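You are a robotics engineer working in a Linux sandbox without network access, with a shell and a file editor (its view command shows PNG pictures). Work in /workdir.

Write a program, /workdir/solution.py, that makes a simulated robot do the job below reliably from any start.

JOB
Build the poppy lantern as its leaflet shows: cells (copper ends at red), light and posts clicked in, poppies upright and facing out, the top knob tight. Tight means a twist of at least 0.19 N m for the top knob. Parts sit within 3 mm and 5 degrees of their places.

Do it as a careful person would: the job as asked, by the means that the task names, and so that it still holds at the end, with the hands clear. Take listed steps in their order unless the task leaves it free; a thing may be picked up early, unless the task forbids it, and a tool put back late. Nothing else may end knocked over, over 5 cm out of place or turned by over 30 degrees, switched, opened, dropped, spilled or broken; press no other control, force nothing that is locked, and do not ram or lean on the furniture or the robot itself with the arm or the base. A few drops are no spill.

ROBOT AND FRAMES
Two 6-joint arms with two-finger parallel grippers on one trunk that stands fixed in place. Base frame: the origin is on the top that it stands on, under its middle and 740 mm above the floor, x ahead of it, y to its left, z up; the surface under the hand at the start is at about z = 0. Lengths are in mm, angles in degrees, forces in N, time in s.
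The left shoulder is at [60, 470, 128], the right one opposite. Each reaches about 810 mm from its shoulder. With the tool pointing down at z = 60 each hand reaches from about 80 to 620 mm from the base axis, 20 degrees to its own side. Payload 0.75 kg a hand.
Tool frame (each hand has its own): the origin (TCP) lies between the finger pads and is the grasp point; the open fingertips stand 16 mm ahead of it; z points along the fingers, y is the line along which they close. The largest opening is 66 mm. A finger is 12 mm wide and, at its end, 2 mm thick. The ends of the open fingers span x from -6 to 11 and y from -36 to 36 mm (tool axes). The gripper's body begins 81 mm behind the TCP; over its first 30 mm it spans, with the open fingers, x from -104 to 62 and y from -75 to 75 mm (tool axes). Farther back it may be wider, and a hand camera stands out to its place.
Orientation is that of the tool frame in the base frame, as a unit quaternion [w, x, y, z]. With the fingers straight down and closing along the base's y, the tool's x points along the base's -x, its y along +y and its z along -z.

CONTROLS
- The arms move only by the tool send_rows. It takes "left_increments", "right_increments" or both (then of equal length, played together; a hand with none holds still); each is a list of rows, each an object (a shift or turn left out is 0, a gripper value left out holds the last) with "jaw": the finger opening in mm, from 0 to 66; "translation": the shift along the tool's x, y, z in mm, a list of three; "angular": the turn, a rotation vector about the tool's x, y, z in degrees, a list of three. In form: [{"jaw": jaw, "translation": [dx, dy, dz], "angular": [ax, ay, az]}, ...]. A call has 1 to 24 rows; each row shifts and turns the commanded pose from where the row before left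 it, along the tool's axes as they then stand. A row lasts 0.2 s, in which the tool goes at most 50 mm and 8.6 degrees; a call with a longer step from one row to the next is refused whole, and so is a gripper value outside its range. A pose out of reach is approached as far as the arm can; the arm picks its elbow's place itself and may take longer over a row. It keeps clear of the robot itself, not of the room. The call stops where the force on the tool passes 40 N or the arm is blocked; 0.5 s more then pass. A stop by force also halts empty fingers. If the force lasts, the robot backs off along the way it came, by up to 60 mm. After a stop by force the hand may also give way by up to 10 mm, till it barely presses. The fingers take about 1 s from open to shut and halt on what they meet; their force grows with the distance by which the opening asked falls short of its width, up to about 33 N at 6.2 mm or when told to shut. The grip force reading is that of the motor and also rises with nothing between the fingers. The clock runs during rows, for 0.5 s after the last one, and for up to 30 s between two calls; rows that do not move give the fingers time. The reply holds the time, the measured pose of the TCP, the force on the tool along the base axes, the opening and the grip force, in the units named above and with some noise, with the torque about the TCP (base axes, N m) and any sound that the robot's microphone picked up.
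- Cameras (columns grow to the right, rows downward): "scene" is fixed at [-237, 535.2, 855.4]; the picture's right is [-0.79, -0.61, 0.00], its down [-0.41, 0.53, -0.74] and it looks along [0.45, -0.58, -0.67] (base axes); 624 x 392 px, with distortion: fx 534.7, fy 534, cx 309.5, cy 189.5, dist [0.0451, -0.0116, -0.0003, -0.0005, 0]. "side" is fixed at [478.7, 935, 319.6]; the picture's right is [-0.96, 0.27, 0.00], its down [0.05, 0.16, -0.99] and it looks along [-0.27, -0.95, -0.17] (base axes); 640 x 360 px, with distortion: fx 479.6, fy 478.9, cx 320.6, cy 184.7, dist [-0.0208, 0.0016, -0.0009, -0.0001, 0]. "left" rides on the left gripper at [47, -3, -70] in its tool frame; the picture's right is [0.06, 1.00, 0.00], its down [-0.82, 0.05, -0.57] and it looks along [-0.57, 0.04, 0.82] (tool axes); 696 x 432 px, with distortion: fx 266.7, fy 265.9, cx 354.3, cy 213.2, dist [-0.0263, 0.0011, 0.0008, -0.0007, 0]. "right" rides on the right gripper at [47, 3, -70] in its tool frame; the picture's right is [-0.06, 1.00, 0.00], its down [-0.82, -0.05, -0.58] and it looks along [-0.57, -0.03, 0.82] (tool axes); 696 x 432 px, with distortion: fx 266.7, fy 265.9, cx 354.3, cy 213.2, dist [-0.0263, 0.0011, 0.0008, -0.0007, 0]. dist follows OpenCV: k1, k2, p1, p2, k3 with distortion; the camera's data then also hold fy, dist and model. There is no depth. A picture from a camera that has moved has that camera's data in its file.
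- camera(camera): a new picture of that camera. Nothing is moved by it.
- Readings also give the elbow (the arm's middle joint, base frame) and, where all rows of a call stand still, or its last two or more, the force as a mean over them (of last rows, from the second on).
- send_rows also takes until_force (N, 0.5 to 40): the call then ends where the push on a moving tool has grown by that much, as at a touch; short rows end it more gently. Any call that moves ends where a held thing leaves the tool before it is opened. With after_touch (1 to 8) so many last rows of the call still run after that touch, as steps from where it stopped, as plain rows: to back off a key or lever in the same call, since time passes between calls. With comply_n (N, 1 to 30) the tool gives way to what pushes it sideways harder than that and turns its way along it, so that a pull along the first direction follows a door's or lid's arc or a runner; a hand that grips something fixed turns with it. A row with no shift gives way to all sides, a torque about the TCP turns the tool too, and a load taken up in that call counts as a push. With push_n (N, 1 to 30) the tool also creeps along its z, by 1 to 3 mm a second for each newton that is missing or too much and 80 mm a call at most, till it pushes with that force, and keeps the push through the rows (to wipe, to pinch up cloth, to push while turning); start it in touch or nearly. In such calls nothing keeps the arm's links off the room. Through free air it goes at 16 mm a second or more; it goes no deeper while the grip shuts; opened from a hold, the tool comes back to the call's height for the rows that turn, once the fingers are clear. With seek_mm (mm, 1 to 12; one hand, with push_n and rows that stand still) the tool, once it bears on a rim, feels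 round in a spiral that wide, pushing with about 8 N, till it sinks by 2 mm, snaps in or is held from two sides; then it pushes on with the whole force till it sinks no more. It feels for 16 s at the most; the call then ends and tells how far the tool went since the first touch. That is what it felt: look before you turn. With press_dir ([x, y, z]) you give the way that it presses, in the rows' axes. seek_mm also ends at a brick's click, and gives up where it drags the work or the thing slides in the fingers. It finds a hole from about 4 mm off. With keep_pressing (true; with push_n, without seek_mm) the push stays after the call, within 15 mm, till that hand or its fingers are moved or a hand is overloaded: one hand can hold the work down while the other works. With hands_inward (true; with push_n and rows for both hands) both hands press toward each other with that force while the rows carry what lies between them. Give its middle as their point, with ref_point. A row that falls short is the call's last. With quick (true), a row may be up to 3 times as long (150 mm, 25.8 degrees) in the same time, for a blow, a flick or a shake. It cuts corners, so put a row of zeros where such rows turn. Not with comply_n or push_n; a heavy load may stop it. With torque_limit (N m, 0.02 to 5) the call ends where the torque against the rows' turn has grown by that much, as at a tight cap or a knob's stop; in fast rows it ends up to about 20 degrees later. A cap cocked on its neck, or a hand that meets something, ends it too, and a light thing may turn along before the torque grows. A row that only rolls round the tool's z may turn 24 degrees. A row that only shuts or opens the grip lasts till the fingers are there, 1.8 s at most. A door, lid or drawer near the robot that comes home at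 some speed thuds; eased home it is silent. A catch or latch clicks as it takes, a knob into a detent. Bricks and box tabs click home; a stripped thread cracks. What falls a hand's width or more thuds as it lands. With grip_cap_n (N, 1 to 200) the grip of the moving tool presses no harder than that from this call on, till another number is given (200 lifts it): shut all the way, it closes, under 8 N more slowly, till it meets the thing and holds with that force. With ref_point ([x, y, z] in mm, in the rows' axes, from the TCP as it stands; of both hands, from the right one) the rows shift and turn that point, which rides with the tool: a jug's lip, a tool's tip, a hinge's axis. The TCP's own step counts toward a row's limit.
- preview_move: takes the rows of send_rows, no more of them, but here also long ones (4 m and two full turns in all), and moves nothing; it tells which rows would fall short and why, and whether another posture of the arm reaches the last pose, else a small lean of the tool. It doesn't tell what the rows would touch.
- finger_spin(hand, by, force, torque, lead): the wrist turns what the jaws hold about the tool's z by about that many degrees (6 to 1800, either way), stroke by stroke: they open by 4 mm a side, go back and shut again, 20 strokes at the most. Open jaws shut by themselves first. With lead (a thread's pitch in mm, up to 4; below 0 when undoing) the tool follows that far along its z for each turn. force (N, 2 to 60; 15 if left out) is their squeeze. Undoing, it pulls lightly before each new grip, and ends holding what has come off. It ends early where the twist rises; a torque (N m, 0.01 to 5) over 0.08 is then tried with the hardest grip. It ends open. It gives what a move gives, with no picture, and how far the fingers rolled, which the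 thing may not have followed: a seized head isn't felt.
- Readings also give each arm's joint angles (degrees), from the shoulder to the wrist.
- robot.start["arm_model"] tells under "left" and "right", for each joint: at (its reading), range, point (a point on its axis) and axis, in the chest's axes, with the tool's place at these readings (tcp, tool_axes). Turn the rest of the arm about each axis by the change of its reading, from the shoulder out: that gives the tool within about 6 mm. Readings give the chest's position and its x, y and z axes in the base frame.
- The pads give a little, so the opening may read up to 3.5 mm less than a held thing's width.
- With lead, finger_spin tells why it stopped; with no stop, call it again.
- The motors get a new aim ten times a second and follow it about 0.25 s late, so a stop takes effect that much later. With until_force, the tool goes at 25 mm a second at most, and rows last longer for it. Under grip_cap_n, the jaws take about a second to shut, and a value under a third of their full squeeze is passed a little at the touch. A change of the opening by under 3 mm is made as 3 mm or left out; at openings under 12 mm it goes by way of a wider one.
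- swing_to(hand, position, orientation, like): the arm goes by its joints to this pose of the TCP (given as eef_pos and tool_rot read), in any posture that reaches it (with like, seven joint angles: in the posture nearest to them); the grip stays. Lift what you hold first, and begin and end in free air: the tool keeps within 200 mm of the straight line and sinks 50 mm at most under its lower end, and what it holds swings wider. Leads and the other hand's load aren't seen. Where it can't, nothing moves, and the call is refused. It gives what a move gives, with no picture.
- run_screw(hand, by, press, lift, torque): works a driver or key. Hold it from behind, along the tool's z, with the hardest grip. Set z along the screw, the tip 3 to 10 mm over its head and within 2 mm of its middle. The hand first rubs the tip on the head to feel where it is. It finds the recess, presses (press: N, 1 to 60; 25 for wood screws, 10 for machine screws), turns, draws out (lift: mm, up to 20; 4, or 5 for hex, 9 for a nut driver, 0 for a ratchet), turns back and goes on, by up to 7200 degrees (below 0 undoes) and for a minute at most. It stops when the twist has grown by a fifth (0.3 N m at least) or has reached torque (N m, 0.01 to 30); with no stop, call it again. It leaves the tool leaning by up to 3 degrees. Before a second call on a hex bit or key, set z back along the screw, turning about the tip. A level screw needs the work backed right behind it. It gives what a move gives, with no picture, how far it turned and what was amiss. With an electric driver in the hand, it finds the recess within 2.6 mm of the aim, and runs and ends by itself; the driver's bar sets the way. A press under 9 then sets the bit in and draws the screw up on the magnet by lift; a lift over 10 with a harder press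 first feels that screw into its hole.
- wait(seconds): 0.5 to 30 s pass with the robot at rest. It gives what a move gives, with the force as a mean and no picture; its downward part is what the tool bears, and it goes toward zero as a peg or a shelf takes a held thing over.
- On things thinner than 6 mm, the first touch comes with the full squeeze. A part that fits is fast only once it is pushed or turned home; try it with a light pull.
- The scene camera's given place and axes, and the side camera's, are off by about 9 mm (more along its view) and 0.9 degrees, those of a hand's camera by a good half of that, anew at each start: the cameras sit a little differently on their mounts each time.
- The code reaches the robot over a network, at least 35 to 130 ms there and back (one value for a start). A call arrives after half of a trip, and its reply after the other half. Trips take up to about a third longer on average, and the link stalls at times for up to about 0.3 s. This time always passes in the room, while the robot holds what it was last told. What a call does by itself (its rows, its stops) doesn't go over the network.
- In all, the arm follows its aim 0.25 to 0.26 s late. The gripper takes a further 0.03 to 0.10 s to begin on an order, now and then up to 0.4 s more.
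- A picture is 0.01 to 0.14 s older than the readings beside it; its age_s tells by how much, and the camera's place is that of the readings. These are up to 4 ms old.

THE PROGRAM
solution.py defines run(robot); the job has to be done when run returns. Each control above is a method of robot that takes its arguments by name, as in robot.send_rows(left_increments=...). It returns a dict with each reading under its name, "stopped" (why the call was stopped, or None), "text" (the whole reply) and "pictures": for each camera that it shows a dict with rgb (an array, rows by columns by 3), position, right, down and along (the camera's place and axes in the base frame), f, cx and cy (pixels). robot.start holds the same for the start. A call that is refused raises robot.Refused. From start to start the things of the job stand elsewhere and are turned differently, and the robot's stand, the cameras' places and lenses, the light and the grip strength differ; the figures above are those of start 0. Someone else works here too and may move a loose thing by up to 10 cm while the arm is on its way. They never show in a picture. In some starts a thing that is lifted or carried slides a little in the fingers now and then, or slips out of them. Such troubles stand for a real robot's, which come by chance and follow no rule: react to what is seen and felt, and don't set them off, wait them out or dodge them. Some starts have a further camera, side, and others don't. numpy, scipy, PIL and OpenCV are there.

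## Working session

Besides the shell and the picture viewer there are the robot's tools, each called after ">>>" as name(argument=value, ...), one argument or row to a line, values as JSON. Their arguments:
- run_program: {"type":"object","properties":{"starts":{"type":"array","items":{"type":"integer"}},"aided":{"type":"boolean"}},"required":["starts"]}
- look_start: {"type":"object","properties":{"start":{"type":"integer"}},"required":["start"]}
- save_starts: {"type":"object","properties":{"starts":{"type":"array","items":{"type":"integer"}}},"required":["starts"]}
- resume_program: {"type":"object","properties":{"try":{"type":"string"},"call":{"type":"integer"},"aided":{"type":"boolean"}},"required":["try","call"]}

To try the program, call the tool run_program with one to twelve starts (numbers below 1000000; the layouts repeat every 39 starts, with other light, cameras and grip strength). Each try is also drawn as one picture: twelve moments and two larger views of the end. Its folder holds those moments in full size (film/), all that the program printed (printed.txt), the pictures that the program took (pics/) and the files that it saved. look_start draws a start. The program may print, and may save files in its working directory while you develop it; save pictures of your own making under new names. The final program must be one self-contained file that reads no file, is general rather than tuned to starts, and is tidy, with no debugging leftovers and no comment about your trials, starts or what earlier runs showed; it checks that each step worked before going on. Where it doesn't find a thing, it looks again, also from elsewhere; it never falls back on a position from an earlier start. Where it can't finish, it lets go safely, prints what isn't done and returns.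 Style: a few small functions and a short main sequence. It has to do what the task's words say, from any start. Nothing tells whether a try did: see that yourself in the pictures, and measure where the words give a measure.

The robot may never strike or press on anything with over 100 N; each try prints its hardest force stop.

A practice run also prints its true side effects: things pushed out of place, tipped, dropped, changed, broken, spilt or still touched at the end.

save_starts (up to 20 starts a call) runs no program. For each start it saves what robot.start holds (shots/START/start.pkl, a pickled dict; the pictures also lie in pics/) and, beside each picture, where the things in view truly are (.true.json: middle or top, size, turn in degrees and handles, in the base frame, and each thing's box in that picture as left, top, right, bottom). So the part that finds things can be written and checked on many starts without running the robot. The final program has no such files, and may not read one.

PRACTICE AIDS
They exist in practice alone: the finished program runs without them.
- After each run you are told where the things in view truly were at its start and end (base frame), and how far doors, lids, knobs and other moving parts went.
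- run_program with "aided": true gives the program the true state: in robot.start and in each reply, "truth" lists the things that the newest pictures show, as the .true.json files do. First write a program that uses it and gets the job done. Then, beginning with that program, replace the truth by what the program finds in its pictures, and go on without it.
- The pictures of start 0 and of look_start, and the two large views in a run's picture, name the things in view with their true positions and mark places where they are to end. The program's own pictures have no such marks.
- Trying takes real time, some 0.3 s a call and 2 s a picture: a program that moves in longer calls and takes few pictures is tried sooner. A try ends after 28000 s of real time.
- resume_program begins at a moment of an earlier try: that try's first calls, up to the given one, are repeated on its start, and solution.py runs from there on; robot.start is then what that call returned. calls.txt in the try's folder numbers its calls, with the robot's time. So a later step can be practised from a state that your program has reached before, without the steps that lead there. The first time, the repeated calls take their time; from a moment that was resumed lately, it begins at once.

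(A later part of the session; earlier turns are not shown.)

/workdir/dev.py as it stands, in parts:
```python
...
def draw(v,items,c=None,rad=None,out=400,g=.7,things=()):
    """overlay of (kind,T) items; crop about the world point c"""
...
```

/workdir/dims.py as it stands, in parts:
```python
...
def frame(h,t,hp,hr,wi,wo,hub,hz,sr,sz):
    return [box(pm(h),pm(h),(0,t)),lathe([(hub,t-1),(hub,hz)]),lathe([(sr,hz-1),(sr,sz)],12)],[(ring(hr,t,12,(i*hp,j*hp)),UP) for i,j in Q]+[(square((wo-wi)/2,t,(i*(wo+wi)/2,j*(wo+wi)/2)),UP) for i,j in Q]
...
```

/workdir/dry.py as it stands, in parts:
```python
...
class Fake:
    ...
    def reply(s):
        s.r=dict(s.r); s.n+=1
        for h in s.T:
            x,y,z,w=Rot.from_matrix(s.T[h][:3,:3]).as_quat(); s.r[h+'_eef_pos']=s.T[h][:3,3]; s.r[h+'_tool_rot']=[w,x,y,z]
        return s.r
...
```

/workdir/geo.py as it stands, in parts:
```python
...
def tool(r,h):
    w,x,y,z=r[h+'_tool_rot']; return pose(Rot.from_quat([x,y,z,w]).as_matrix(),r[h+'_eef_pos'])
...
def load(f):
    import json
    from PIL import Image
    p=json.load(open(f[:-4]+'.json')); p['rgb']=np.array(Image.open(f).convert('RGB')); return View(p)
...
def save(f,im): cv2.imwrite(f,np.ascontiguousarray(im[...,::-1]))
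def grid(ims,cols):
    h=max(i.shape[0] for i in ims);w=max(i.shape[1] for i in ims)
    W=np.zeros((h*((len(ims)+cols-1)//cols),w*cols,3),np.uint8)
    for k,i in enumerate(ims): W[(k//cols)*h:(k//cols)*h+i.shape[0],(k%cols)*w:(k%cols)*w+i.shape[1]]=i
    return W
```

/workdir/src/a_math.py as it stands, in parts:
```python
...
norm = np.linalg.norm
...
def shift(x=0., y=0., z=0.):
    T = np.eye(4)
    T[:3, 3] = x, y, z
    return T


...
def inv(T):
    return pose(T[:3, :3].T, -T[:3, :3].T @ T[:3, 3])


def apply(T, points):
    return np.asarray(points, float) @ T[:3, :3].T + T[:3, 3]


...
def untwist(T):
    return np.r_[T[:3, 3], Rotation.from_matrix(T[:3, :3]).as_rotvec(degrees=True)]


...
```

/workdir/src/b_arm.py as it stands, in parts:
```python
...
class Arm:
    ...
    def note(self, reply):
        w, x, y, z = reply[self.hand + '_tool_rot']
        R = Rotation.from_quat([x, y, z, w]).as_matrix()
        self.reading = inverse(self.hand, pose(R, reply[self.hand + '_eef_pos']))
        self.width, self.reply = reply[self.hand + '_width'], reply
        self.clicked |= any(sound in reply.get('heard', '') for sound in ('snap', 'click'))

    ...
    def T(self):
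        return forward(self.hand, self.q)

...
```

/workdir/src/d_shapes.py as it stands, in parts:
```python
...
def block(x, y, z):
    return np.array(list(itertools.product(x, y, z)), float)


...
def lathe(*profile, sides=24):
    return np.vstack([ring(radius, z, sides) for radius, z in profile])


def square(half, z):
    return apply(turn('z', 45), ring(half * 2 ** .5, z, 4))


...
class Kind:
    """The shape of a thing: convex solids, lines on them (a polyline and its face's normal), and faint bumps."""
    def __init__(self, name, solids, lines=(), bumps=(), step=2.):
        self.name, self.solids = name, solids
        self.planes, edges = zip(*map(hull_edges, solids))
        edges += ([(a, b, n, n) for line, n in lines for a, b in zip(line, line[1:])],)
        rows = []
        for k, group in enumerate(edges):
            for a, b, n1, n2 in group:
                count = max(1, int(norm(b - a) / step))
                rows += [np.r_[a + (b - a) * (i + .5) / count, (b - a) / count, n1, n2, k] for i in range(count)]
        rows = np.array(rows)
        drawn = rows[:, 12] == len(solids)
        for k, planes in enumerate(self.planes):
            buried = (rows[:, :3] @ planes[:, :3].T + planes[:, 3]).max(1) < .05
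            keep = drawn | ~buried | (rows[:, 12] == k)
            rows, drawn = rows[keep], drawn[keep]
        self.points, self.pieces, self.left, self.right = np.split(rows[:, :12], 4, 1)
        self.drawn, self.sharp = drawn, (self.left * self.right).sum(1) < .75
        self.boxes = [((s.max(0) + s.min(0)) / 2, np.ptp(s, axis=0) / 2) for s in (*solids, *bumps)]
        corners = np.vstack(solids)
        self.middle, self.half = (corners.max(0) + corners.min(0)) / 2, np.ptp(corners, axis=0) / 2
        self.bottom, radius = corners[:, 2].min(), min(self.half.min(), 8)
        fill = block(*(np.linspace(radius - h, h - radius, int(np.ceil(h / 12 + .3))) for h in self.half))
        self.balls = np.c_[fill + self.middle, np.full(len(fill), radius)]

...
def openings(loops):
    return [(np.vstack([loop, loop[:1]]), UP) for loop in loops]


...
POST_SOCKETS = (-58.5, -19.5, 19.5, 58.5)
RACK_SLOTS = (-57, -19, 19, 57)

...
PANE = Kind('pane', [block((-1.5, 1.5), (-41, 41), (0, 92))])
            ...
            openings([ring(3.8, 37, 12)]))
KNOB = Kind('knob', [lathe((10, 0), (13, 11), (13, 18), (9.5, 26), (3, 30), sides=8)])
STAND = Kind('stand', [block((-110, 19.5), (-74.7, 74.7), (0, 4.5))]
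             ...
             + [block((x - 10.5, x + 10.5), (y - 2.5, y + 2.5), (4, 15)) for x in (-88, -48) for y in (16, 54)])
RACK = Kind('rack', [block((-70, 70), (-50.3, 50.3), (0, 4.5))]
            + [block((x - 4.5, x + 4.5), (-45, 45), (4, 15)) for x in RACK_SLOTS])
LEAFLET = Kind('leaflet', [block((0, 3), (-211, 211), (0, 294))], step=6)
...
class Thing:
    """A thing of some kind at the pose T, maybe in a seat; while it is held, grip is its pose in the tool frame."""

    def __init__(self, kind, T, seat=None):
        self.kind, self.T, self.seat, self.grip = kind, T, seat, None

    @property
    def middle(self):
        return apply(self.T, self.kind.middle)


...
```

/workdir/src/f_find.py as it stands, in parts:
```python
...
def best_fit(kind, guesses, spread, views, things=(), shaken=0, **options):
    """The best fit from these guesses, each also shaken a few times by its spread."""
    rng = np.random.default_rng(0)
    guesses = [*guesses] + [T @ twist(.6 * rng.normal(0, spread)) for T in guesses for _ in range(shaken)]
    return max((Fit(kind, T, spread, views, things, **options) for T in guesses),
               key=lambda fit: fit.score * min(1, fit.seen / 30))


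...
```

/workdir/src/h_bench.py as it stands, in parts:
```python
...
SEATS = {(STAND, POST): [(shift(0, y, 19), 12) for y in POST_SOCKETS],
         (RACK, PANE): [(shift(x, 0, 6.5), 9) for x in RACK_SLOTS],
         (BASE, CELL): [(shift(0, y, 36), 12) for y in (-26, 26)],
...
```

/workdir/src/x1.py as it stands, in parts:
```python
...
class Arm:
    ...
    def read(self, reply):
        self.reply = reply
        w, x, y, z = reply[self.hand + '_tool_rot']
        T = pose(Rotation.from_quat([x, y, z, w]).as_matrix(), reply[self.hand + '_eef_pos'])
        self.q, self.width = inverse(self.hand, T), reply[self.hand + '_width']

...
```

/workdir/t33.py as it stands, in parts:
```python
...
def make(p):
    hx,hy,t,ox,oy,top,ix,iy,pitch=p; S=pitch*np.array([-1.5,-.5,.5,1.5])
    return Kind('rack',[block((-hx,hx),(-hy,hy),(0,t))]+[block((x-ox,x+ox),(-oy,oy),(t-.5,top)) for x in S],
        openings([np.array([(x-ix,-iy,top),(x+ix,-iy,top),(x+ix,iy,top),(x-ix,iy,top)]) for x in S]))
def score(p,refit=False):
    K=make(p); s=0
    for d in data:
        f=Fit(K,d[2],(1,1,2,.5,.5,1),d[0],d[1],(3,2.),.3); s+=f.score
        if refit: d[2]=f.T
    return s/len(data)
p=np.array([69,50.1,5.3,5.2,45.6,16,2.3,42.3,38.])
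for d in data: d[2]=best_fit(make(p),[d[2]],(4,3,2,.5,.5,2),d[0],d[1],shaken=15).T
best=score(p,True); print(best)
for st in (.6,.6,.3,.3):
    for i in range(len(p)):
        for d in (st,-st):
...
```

View /workdir/v/a.png

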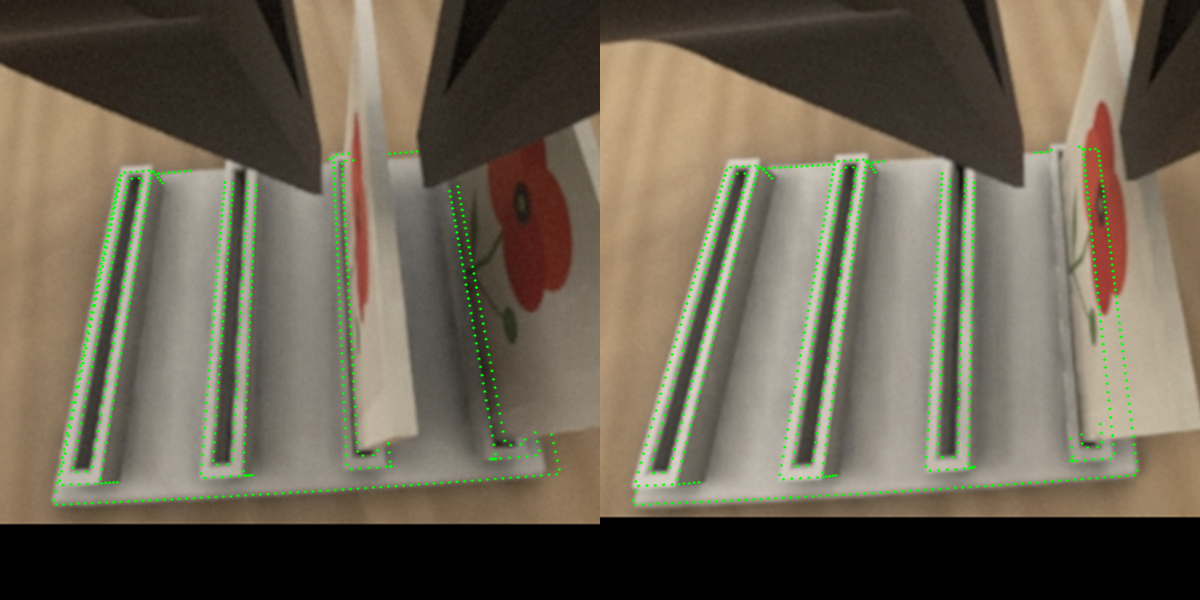

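```bash
cd /workdir && sed -e '/^p=np.array/,$d' t33.py > t34.py && cat >> t34.py <<'E'
K=make([69,50.1,5.3,5.3,45.6,16,2.5,42.8,38])
ims=[]
for d in data:
    for v in d[0]:
        f=best_fit(K,[d[2]],(4,3,4,1.5,1.5,2),[v],d[1],shaken=25,slack=.01); print(f.score,untwist(inv(d[2])@f.T),f.T[:3,3],f.T[:3,2]*57.3, v.tool[:3,3])
        ims.append(draw(v,[(K,f.T)],apply(d[2],(0,0,5)),95,600,.8,d[1]))
save('v/a.png',grid(ims[4:6],2))
E
OMP_NUM_THREADS=1 timeout 570 python t34.py | tail -8
```

```text
0.6310276432026276 [ 2.09  0.12 -3.61  0.23 -2.65  0.04] [270.28  38.08  -4.15] [ 2.04 -0.46 57.26] [214.07  54.76 153.63]
0.6935358649063266 [-0.15  0.53 -6.98  0.65 -0.91 -0.03] [272.36  37.1   -7.5 ] [ 0.47  0.41 57.3 ] [213.19  56.25 115.25]
0.6136986285663248 [ 0.12  0.21 -1.03  0.97 -3.75 -0.04] [269.83  36.64  -3.06] [ 3.43  0.11 57.2 ] [247.22  47.3  151.89]
0.6540359085493549 [ 1.01  0.39 -5.67  0.68 -3.57 -0.06] [268.96  36.68  -7.71] [ 3.19 -0.13 57.21] [245.66  45.99 113.63]
0.6485238596093705 [ 1.71  0.16 -3.36 -0.08  0.72 -0.14] [268.02  35.61  -4.23] [-1.72  0.57 57.27] [289.49  32.87 152.47]
0.6143688634201633 [ 1.94  0.2  -1.71 -0.34  1.27 -0.08] [267.75  35.64  -2.59] [-2.31  0.45 57.25] [291.24  32.11 113.57]
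0.6589695580118815 [ 1.83  0.05 -6.13 -0.    1.33 -0.06] [266.03  34.92  -5.72] [-1.71  0.26 57.27] [320.84  23.9  151.32]
0.629263636860473 [ 2.95  0.78 -7.98  0.33 -1.18  0.05] [264.78  34.49  -7.57] [ 0.8  -0.03 57.29] [317.62  25.21 112.4 ]
```

```bash
cd /workdir && python - <<'E'
import json,glob,collections,numpy as np
D=[];S=collections.Counter()
for k in range(39):
    T=json.load(open(f'shots/{k}/pics/000_scene.true.json'))['things']
    P=np.array(sorted(t['centre'][:2] for t in T if t['name']=='poppy pane'))
    D+=list(np.linalg.norm(np.diff(P,axis=0),axis=1).round())
    for f in glob.glob(f'shots/{k}/pics/*.true.json'):
      for t in json.load(open(f))['things']:
        if t['name'] in('panel rack','parts stand','lantern leaflet'): S[t['name'],tuple(t['size'])]+=1
print(sorted(collections.Counter(D).items()),S)
E
sed -i 's/^p=np.array(\[69,50.1.*/p=np.array([66,49,5.3,5,44.5,16,2.3,42,36.])/; s/for st in (.6,.6,.3,.3)/for st in (1,.6,.6,.3,.3)/; s/d\[2\]=best_fit(make(p),\[d\[2\]\],(4,3,2,.5,.5,2)/d[2]=best_fit(make(p),[d[2]],(4,3,1,.3,.3,2)/' t33.py; OMP_NUM_THREADS=1 timeout 570 python t33.py | tail -5
```

```text
[(np.float64(35.0), 7), (np.float64(36.0), 66), (np.float64(37.0), 5), (np.float64(40.0), 9), (np.float64(41.0), 30)] Counter({('panel rack', (100.0, 135.0, 20.0)): 84, ('parts stand', (150.0, 130.0, 20.0)): 8, ('lantern leaflet', (420.0, 193.0, 265.0)): 4})
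[66.  49.   4.3  5.  44.5 16.   2.3 42.  36. ] 0.6176427006487355
[65.4  49.    4.3   5.   44.5  16.    2.9  42.   35.82] 0.6368911289355961
[65.4  49.    3.7   5.   44.5  16.    2.9  42.   35.82] 0.6408972803734567
[65.7  49.    3.4   5.3  44.5  16.3   2.9  42.   35.82] 0.6494736280377835
[66.   49.    3.1   5.3  44.5  16.3   2.9  42.   35.91] 0.6513814211293291
```

```bash
cd /workdir && sed -i 's/^p=np.array(\[66,49.*/p=np.array([67.5,50,6,5,44.5,20,2.3,42,36.])/; s/for i in range(len(p))/for i in (2,3,4,6,7)/; s/(4,3,1,.3,.3,2)/(4,3,3,.5,.5,2)/' t33.py; sed -i 's/^K=make(p)/K=make(p); print([d[2][2,3] for d in data])/' t33.py; OMP_NUM_THREADS=1 timeout 570 python t33.py | tail -4
```

```text
[67.5 50.   5.   5.  45.5 20.   2.9 43.  36. ] 0.6395948528878895
[67.5 50.   5.   5.3 45.5 20.   2.6 43.  36. ] 0.6583510725074964
[67.5 50.   5.3  5.3 45.5 20.   2.6 43.  36. ] 0.6586721677629833
[np.float64(-3.1173589648467632), np.float64(-3.2429137376549924), np.float64(2.8196156989364547), np.float64(-3.177327298214379)]
```

View /workdir/v/a.png

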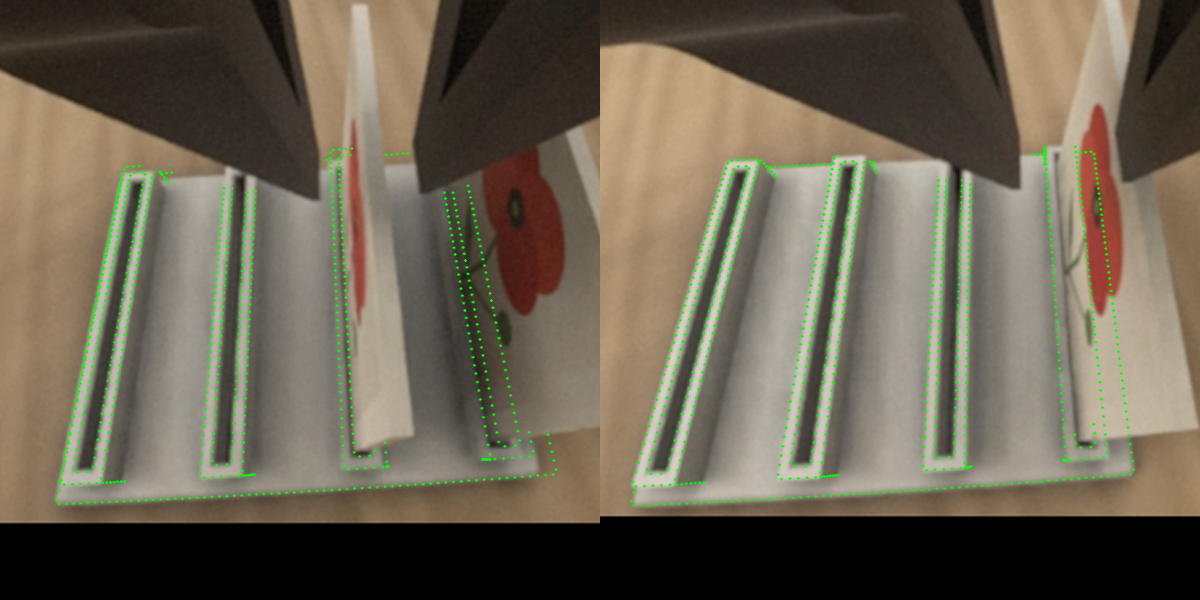

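```bash
cd /workdir && grep -v "   settle\|^ *$" runs/018_start13/printed.txt | sed 's/\[ */[/g; s/  */ /g' | awk '/PICK pane/{c++} c>=1' | cut -c1-140 | head -48; grep -v "   settle\|^ *$" runs/018_start13/printed.txt | sed 's/\[ */[/g; s/  */ /g' | awk '/PICK post/{c++} c==1||c==2' | grep "^ z\|seek\|CALL\|PLACE\|open" | cut -c1-140
```

```text
PICK pane left lean 2.83 True call 293
 locate rack 0.58 232.32 [-4.46 0.44 -1.26 -0.28 0.14 -0.07]
 locate pane 0.75 104.18 [-0.17 -0.82 0.1 0.62 1.04 -0.24]
 locate pane 0.68 183.98 [0.09 -0.18 0.2 0.07 -0.13 -0. ]
 down [-0.18 -0.04 -0.28] [0.14 -0.36 -0.52] F [0.7 -1.7 4.6] w 16.8 0.1
 shut [0.15 0.07 -0.02] [-0.04 0.06 -1.85] F [-0.9 2.4 4.5] w 2.1 33.1
 up [0.31 0. 0.36] [0.07 2.34 -2.1 ] F [-0.1 -0.9 -7.7] w 2.1 32.8 [-0.1 0.05 -0.48 -0.18 0.14 0.32] [0. -2.82 -4.52 -0.17 7.33 0.4 ]
 grip 0.71 124.86 [0.51 -1.45 0.67 0.12 -1.02 -0.18] [0.19 0.25 0.52 0.17 0.11 0.12]
PLACE lean 0.93 True call 308
 locate base 0.74 218.23 [0.17 -0.17 -0.37 0.04 0.29 -0.5 ]
 anchor right 0.73 61.1 [0.15 0.05 -0.24 -0.01 -0.02 0.09]
 anchor left 0.72 163.44 [-0.18 -0.11 -0.41 0.08 0.04 -0.11]
 grip 0.64 282.44 [-0.24 1.45 -1.54 -0.58 0.45 0.12] [0.17 0.18 0.18 0.15 0.1 0.12]
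 z 100.5 [0.18 0.07 -0.22] [0.46 0.09 100.01] F [0.1 -2.5 4.8] w 2.1 32.9
 z 96.5 [0.18 0.07 -0.1 ] [0.65 -0.73 96.1 ] F [1.8 -2.5 3.8] w 2.1 32.8
 z 92.5 [0.23 -0.04 -0.15] [0.75 -1.04 91.91] F [0.6 -1.5 4.8] w 2.1 33.3
 z 88.5 [0.44 0.05 -0.11] [0.14 -1.1 85.33] F [0.2 -10.3 6. ] w 2.1 32.6
 z 84.5 [0.44 0.05 -0.07] [0.12 -1.28 79.52] F [0.7 -10.9 6.1] w 2.1 32.7
 z 74.5 [0.54 0.1 -0.04] [-0.22 -1.63 67.62] F [1.6 -16.3 6.5] w 2.1 32.7
 z 64.5 [0.54 0.1 -0.12] [-0.06 -1.78 60.41] F [1.1 -10.3 5.2] w 2.1 32.6
 z 54.5 [0.44 0.05 -0.24] [-0.41 -1.96 49.5 ] F [0.3 -13.4 4.3] w 2.1 32.2
 z 44.5 [0.44 0.06 -0.32] [-0.47 -1.88 41.2 ] F [0.4 -10. 4.1] w 2.1 32.7
 CALL 332 send_rows None [-2.3, 2.5, -0.7]
 seek [-0.96 1.18 -4.38] [-3.26 0.39 -1.44] F [-6.5 -8.4 14.2] w 2.1 32.9
 open [0.1 0.75 -3.12] [11.24 5.72 -7.83] F [-1.5 -1.7 4.5] w 17.2 0.7
 placed 0.61 145.62 [-0.12 -0.18 2.1 2.41 0.97 0.31]
PICK pane left lean 2.96 True call 337
 locate rack 0.57 406.05 [-2.86 -1.37 -1.25 0.04 0.05 -0.16]
 locate pane 0.65 120.83 [-3.47 0.13 0.21 0.38 5.02 -0.34]
 locate pane 0.59 239.56 [0.14 0.04 -0.14 -0.14 -0.05 0.04]
 down [0.01 -0.04 -0.29] [0.58 -0.16 -0.1 ] F [-0.3 -1.3 5.2] w 17.0 0.0
 shut [0. -0.04 -0.38] [0.09 -0.36 -0.49] F [1.4 -1.8 5.9] w 2.1 32.8
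 up [0.47 0.28 -0. ] [-0.24 1.89 -1.71] F [0.2 -0.9 -7.3] w 2.1 32.9 [-0.11 -0.13 -0.16 -0.04 -0.25 -0.11] [0. -2.58 -4.44 -0.08 7.01 0.21]
 grip 0.69 129.49 [-1.62 1.67 0.64 0.77 1.78 -0.47] [0.19 0.34 0.55 0.23 0.11 0.12]
PLACE lean 1.02 True call 351
 locate base 0.44 182.6 [-4.64 -0.87 -0.07 -0.11 -0.04 -5.03]
Traceback (most recent call last):
 File "solution.py", line 1314, in run
 try: main(spy)
 ~~~~^^^^^
 File "solution.py", line 1335, in main
 B.bring(t, B.empty_seats(kind, (BASE,)))
 ~~~~~~~^^^^^^^^^^^^^^^^^^^^^^^^^^^^^^^^^
 File "solution.py", line 1294, in bring
 self.place(arm, seat, twin)
 ~~~~~~~~~~^^^^^^^^^^^^^^^^^
 File "solution.py", line 1276, in place
 T = self.insert(arm, seat, twin) if seat.carrier else self.set_down(arm, seat.T @ twin @ inv(thing.grip))
PLACE lean 0.7 True call 177
 z 10.5 [-0.14 0.06 -0.03] [0.34 0.03 11.86] F [2.3 3.8 9.4] w 15.2 33.0
 z 6.5 [0.12 0.07 -0.13] [0.72 0.31 6.56] F [1.6 1.8 4.2] w 15.2 32.9
 z 2.5 [0.17 -0.03 -0.13] [0.72 -0.01 2.47] F [3.4 5.5 5.7] w 15.2 33.3
 z -1.5 [0.17 -0.03 -0.13] [0.61 0.08 0.97] F [0.1 -1.7 7.5] w 15.2 32.7
 z -5.5 [0.17 -0.03 -0.13] [0.8 0.48 0.77] F [1.4 3.5 15. ] w 15.2 32.6
 CALL 191 send_rows None snap
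 z -9.5 [0.64 -0.18 -0.13] [1.3 0.89 -0.33] F [2.1 2. 18.3] w 15.2 33.2
 open [-0.04 0.12 -0.02] [-0.1 -0.05 -3.24] F [-1.4 -5.4 1.7] w 27.1 0.1
PLACE lean 0.74 True call 210
 z 10.5 [-0.31 0.05 -0.16] [-0.18 -0.17 11.19] F [0.6 1. 4.7] w 15.2 32.9
 z 6.5 [-0.16 -0. -0.16] [0.41 -0.18 7.09] F [0.3 1.4 5.2] w 15.2 32.9
 z 2.5 [-0.16 -0. -0.15] [0.2 -0.2 3.59] F [0.2 0.8 5.2] w 15.2 32.4
 z -1.5 [-0.16 -0. -0.15] [0.09 -0.12 -0.11] F [0.3 -2.6 6.9] w 15.2 33.0
 z -5.5 [-0. -0.05 -0.15] [0.39 0.28 -0.41] F [1.2 3.1 14.8] w 15.2 33.1
 CALL 228 send_rows None snap
 z -9.5 [0.26 -0.04 -0.15] [0.99 0.09 -1.1 ] F [0.3 -1.3 19.3] w 15.2 33.1
 open [-0.26 0.2 0. ] [-0.31 -0.34 -3.71] F [-1.3 -6.7 -0.1] w 27.1 0.1
```

```bash
cd /workdir && for r in 018_start3 018_start13; do grep "^  z\|seek\|CALL\|PLACE\|PICK" runs/$r/printed.txt | python -c "
import sys,re
out=''
for l in sys.stdin:
    n=[float(x) for x in re.findall(r'-?\d+\.?\d*',l)]
    if l.startswith('PICK'): out+='\n'+l.split()[1]+' '+l.split()[-6][:1]
    elif l.startswith('PLACE'): out+=' lean%d:'%n[0]
    elif l.startswith('  z'): out+=' %d/%.0f/%.0f'%(n[0],n[6],n[9])
    elif 'seek' in l and 'CALL' not in l: out+=' SEEK/%.0f/%.0f'%(n[5],n[8])
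    elif 'snap' in l or 'click' in l: out+=' *'
print(out)"; done
```

```text
cell r lean0: 10/11/5 6/8/5 2/5/11 * -1/1/10
cell r lean1: 10/11/4 6/9/10 2/4/8 -1/3/16 -5/2/21 -9/-1/19 * -13/-3/29
light r lean59: 10/11/10 6/11/16 * SEEK/-0/2
post r lean0: 10/11/4 6/11/15 * SEEK/-1/-3
post r lean1: 10/10/4 6/7/5 2/3/5 -1/0/11 -5/-0/17 * -9/-1/27
post r lean1: 10/10/5 6/10/14 2/9/18 * SEEK/-3/7
post r lean0: 10/13/12 6/12/18 * SEEK/0/6
pane r lean0: 100/101/5 96/96/4 92/93/11 88/88/6 84/84/5 74/75/6 64/65/6 54/54/5 44/45/5 34/35/5 24/25/5 14/14/6 10/11/6 6/7/7 2/3/6 -1/0/12 -5/0/20
pane r lean0: 100/100/5 96/95/5 92/91/5 88/88/4 84/85/6 74/74/5 64/64/5 54/54/4 44/45/4 34/34/4 24/24/6 14/15/5 10/11/4 6/6/5 2/2/6 -1/2/13
pane r lean1: 100/101/5 96/97/5 92/94/5 88/89/5 84/85/5 74/75/6 64/65/5 54/55/5 44/45/5 34/35/6 24/25/6 14/16/4 10/12/5 6/7/6 2/3/6 -1/-1/8 -5/-1/17
pane r lean1: 100/99/5 96/97/5 92/92/6 88/89/5 84/84/5 74/75/5 64/64/5 54/54/5 44/45/6 34/35/6 24/25/6 14/14/3 10/11/5 6/7/4 2/3/4 -1/-1/4 -5/-6/5 -9/-10/5 -13/-13/5 -17/-18/6 -21/-21/5 -25/-25/4 -29/-30/4 -33/-33/5 -37/-38/4 -41/-41/4 -45/-45/6 -49/-49/5 -53/-54/5 -57/-57/5 -61/-61/6 -65/-63/12
top r lean0: 6/6/7 2/2/5 -1/-1/11 -5/-1/16
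roof r lean0: 39/40/4 35/36/6 31/31/5 27/28/5 23/24/5 13/14/5 9/9/4 5/6/4 1/1/3 -2/-0/14 -6/-0/16
knob r

cell r lean1: 10/11/5 6/6/4 2/5/6 -1/1/10 * -5/-1/15
cell r lean1: 10/12/4 6/7/4 2/5/6 -1/3/11 * -5/-1/13
light r lean45: 10/11/4 6/8/7 2/6/9 -1/4/13 -5/3/16 * -9/-1/15
post r lean0: 10/12/9 6/7/4 2/2/6 -1/1/8 -5/1/15 * -9/-0/18
post r lean0: 10/11/5 6/7/5 2/4/5 -1/-0/7 -5/-0/15 * -9/-1/19
post r lean0: 10/11/4 6/11/13 * SEEK/-1/7
post r lean0: 10/11/4 6/8/4 2/3/4 -1/1/5 -5/0/15 * -9/-1/18
pane l lean0: 100/100/5 96/96/4 92/92/5 88/85/6 84/80/6 74/68/6 64/60/5 54/50/4 44/41/4 SEEK/-1/14
pane l lean1:
```

```bash
cd /workdir
python - <<'E'
import re
def sub(f,a,b):
    s=open(f).read(); assert a in s,(f,a); open(f,'w').write(s.replace(a,b,1))
d='src/d_shapes.py'
sub(d,"RACK_SLOTS = (-57, -19, 19, 57)","RACK_SLOTS = (-54, -18, 18, 54)")
sub(d,"""RACK = Kind('rack', [block((-70, 70), (-50.3, 50.3), (0, 4.5))]
            + [block((x - 4.5, x + 4.5), (-45, 45), (4, 15)) for x in RACK_SLOTS])""",
"""RACK = Kind('rack', [block((-67.5, 67.5), (-50, 50), (0, 5))]
            + [block((x - 5.3, x + 5.3), (-45.5, 45.5), (4, 19)) for x in RACK_SLOTS],
            openings([square(1, 19) * (2.6, 43, 1) + (x, 0, 0) for x in RACK_SLOTS]))""")
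sub(d,"lathe((10, 0), (13, 11), (13, 18), (9.5, 26), (3, 30), sides=8)","lathe((12, 0), (13, 12), (13, 18), (10.3, 23.5), (5.5, 28), (.5, 30), sides=8)")
sub(d,"sum(1) < .75","sum(1) < .7")
sub(d,"""    \"\"\"A thing of some kind at the pose T, maybe in a seat; while it is held, grip is its pose in the tool frame.\"\"\"
""","""    \"\"\"A thing of some kind at the pose T, maybe in a seat, and home once it is fitted for good.

    While it is held, grip is its pose in the tool frame.
    \"\"\"
""")
sub(d,"self.kind, self.T, self.seat, self.grip = kind, T, seat, None","self.kind, self.T, self.seat, self.grip, self.home = kind, T, seat, None, False")
b='src/b_arm.py'
sub(b,"        self.width, self.reply = reply[self.hand + '_width'], reply\n","        self.width, self.support, self.reply = reply[self.hand + '_width'], reply[self.hand + '_wrist_force'][2], reply\n")
h='src/h_bench.py'
sub(h,"(RACK, PANE): [(shift(x, 0, 6.5), 9) for x in RACK_SLOTS]","(RACK, PANE): [(shift(x, 0, 5.5), 14) for x in RACK_SLOTS]")
E
grep -n "pane\|Pane" -i t24.py | head -5; cat t24.py | head -30
```

```text
from dev import *
TH15=pickle.load(open('v/th15.pkl','rb'))
for k in map(int,sys.argv[1:]) if sys.argv[1:] else S15:
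    arms,V,TH=cal15(k); t0=time.time()
    for t,(n,T) in zip(TH,TH15[k]): t.T=T
    sv=[v for v in V if v.tag=='survey']
    for a in arms.values(): a.wood=table_tone([v for v in sv if v.arm is a])
    C=Chart(sv,(-30,-620),(600,260)); s=''; known=[]
    for kind in (BASE,STAND,RACK,ROOF,FRAME,LEAFLET,KNOB,CELL,STICK):
        tr=[t for t in TH if t.kind is kind]; DEBUG.clear(); F=find(kind,C,known,max(1,len(tr))); known+=F; s+=' |'+kind.name[:5]
        for t in F:
            if not tr: s+=str(untwist(t.T).round()); continue
            e=min((untwist(inv(u.T)@t.T) for u in tr),key=lambda e:norm(e[:3])); s+='(%d,%d)'%(norm(e[:3]),wrap(e[5],{STICK:90,KNOB:45}.get(kind,LOOKS[kind].period)))
        s+=''.join(' %d/%d'%(100*d[1],100*d[2]) for d in sorted(DEBUG,key=lambda d:-d[1]-d[2])[:len(F)+1])
    print(k,s,table_edge(C),round(time.time()-t0))
```

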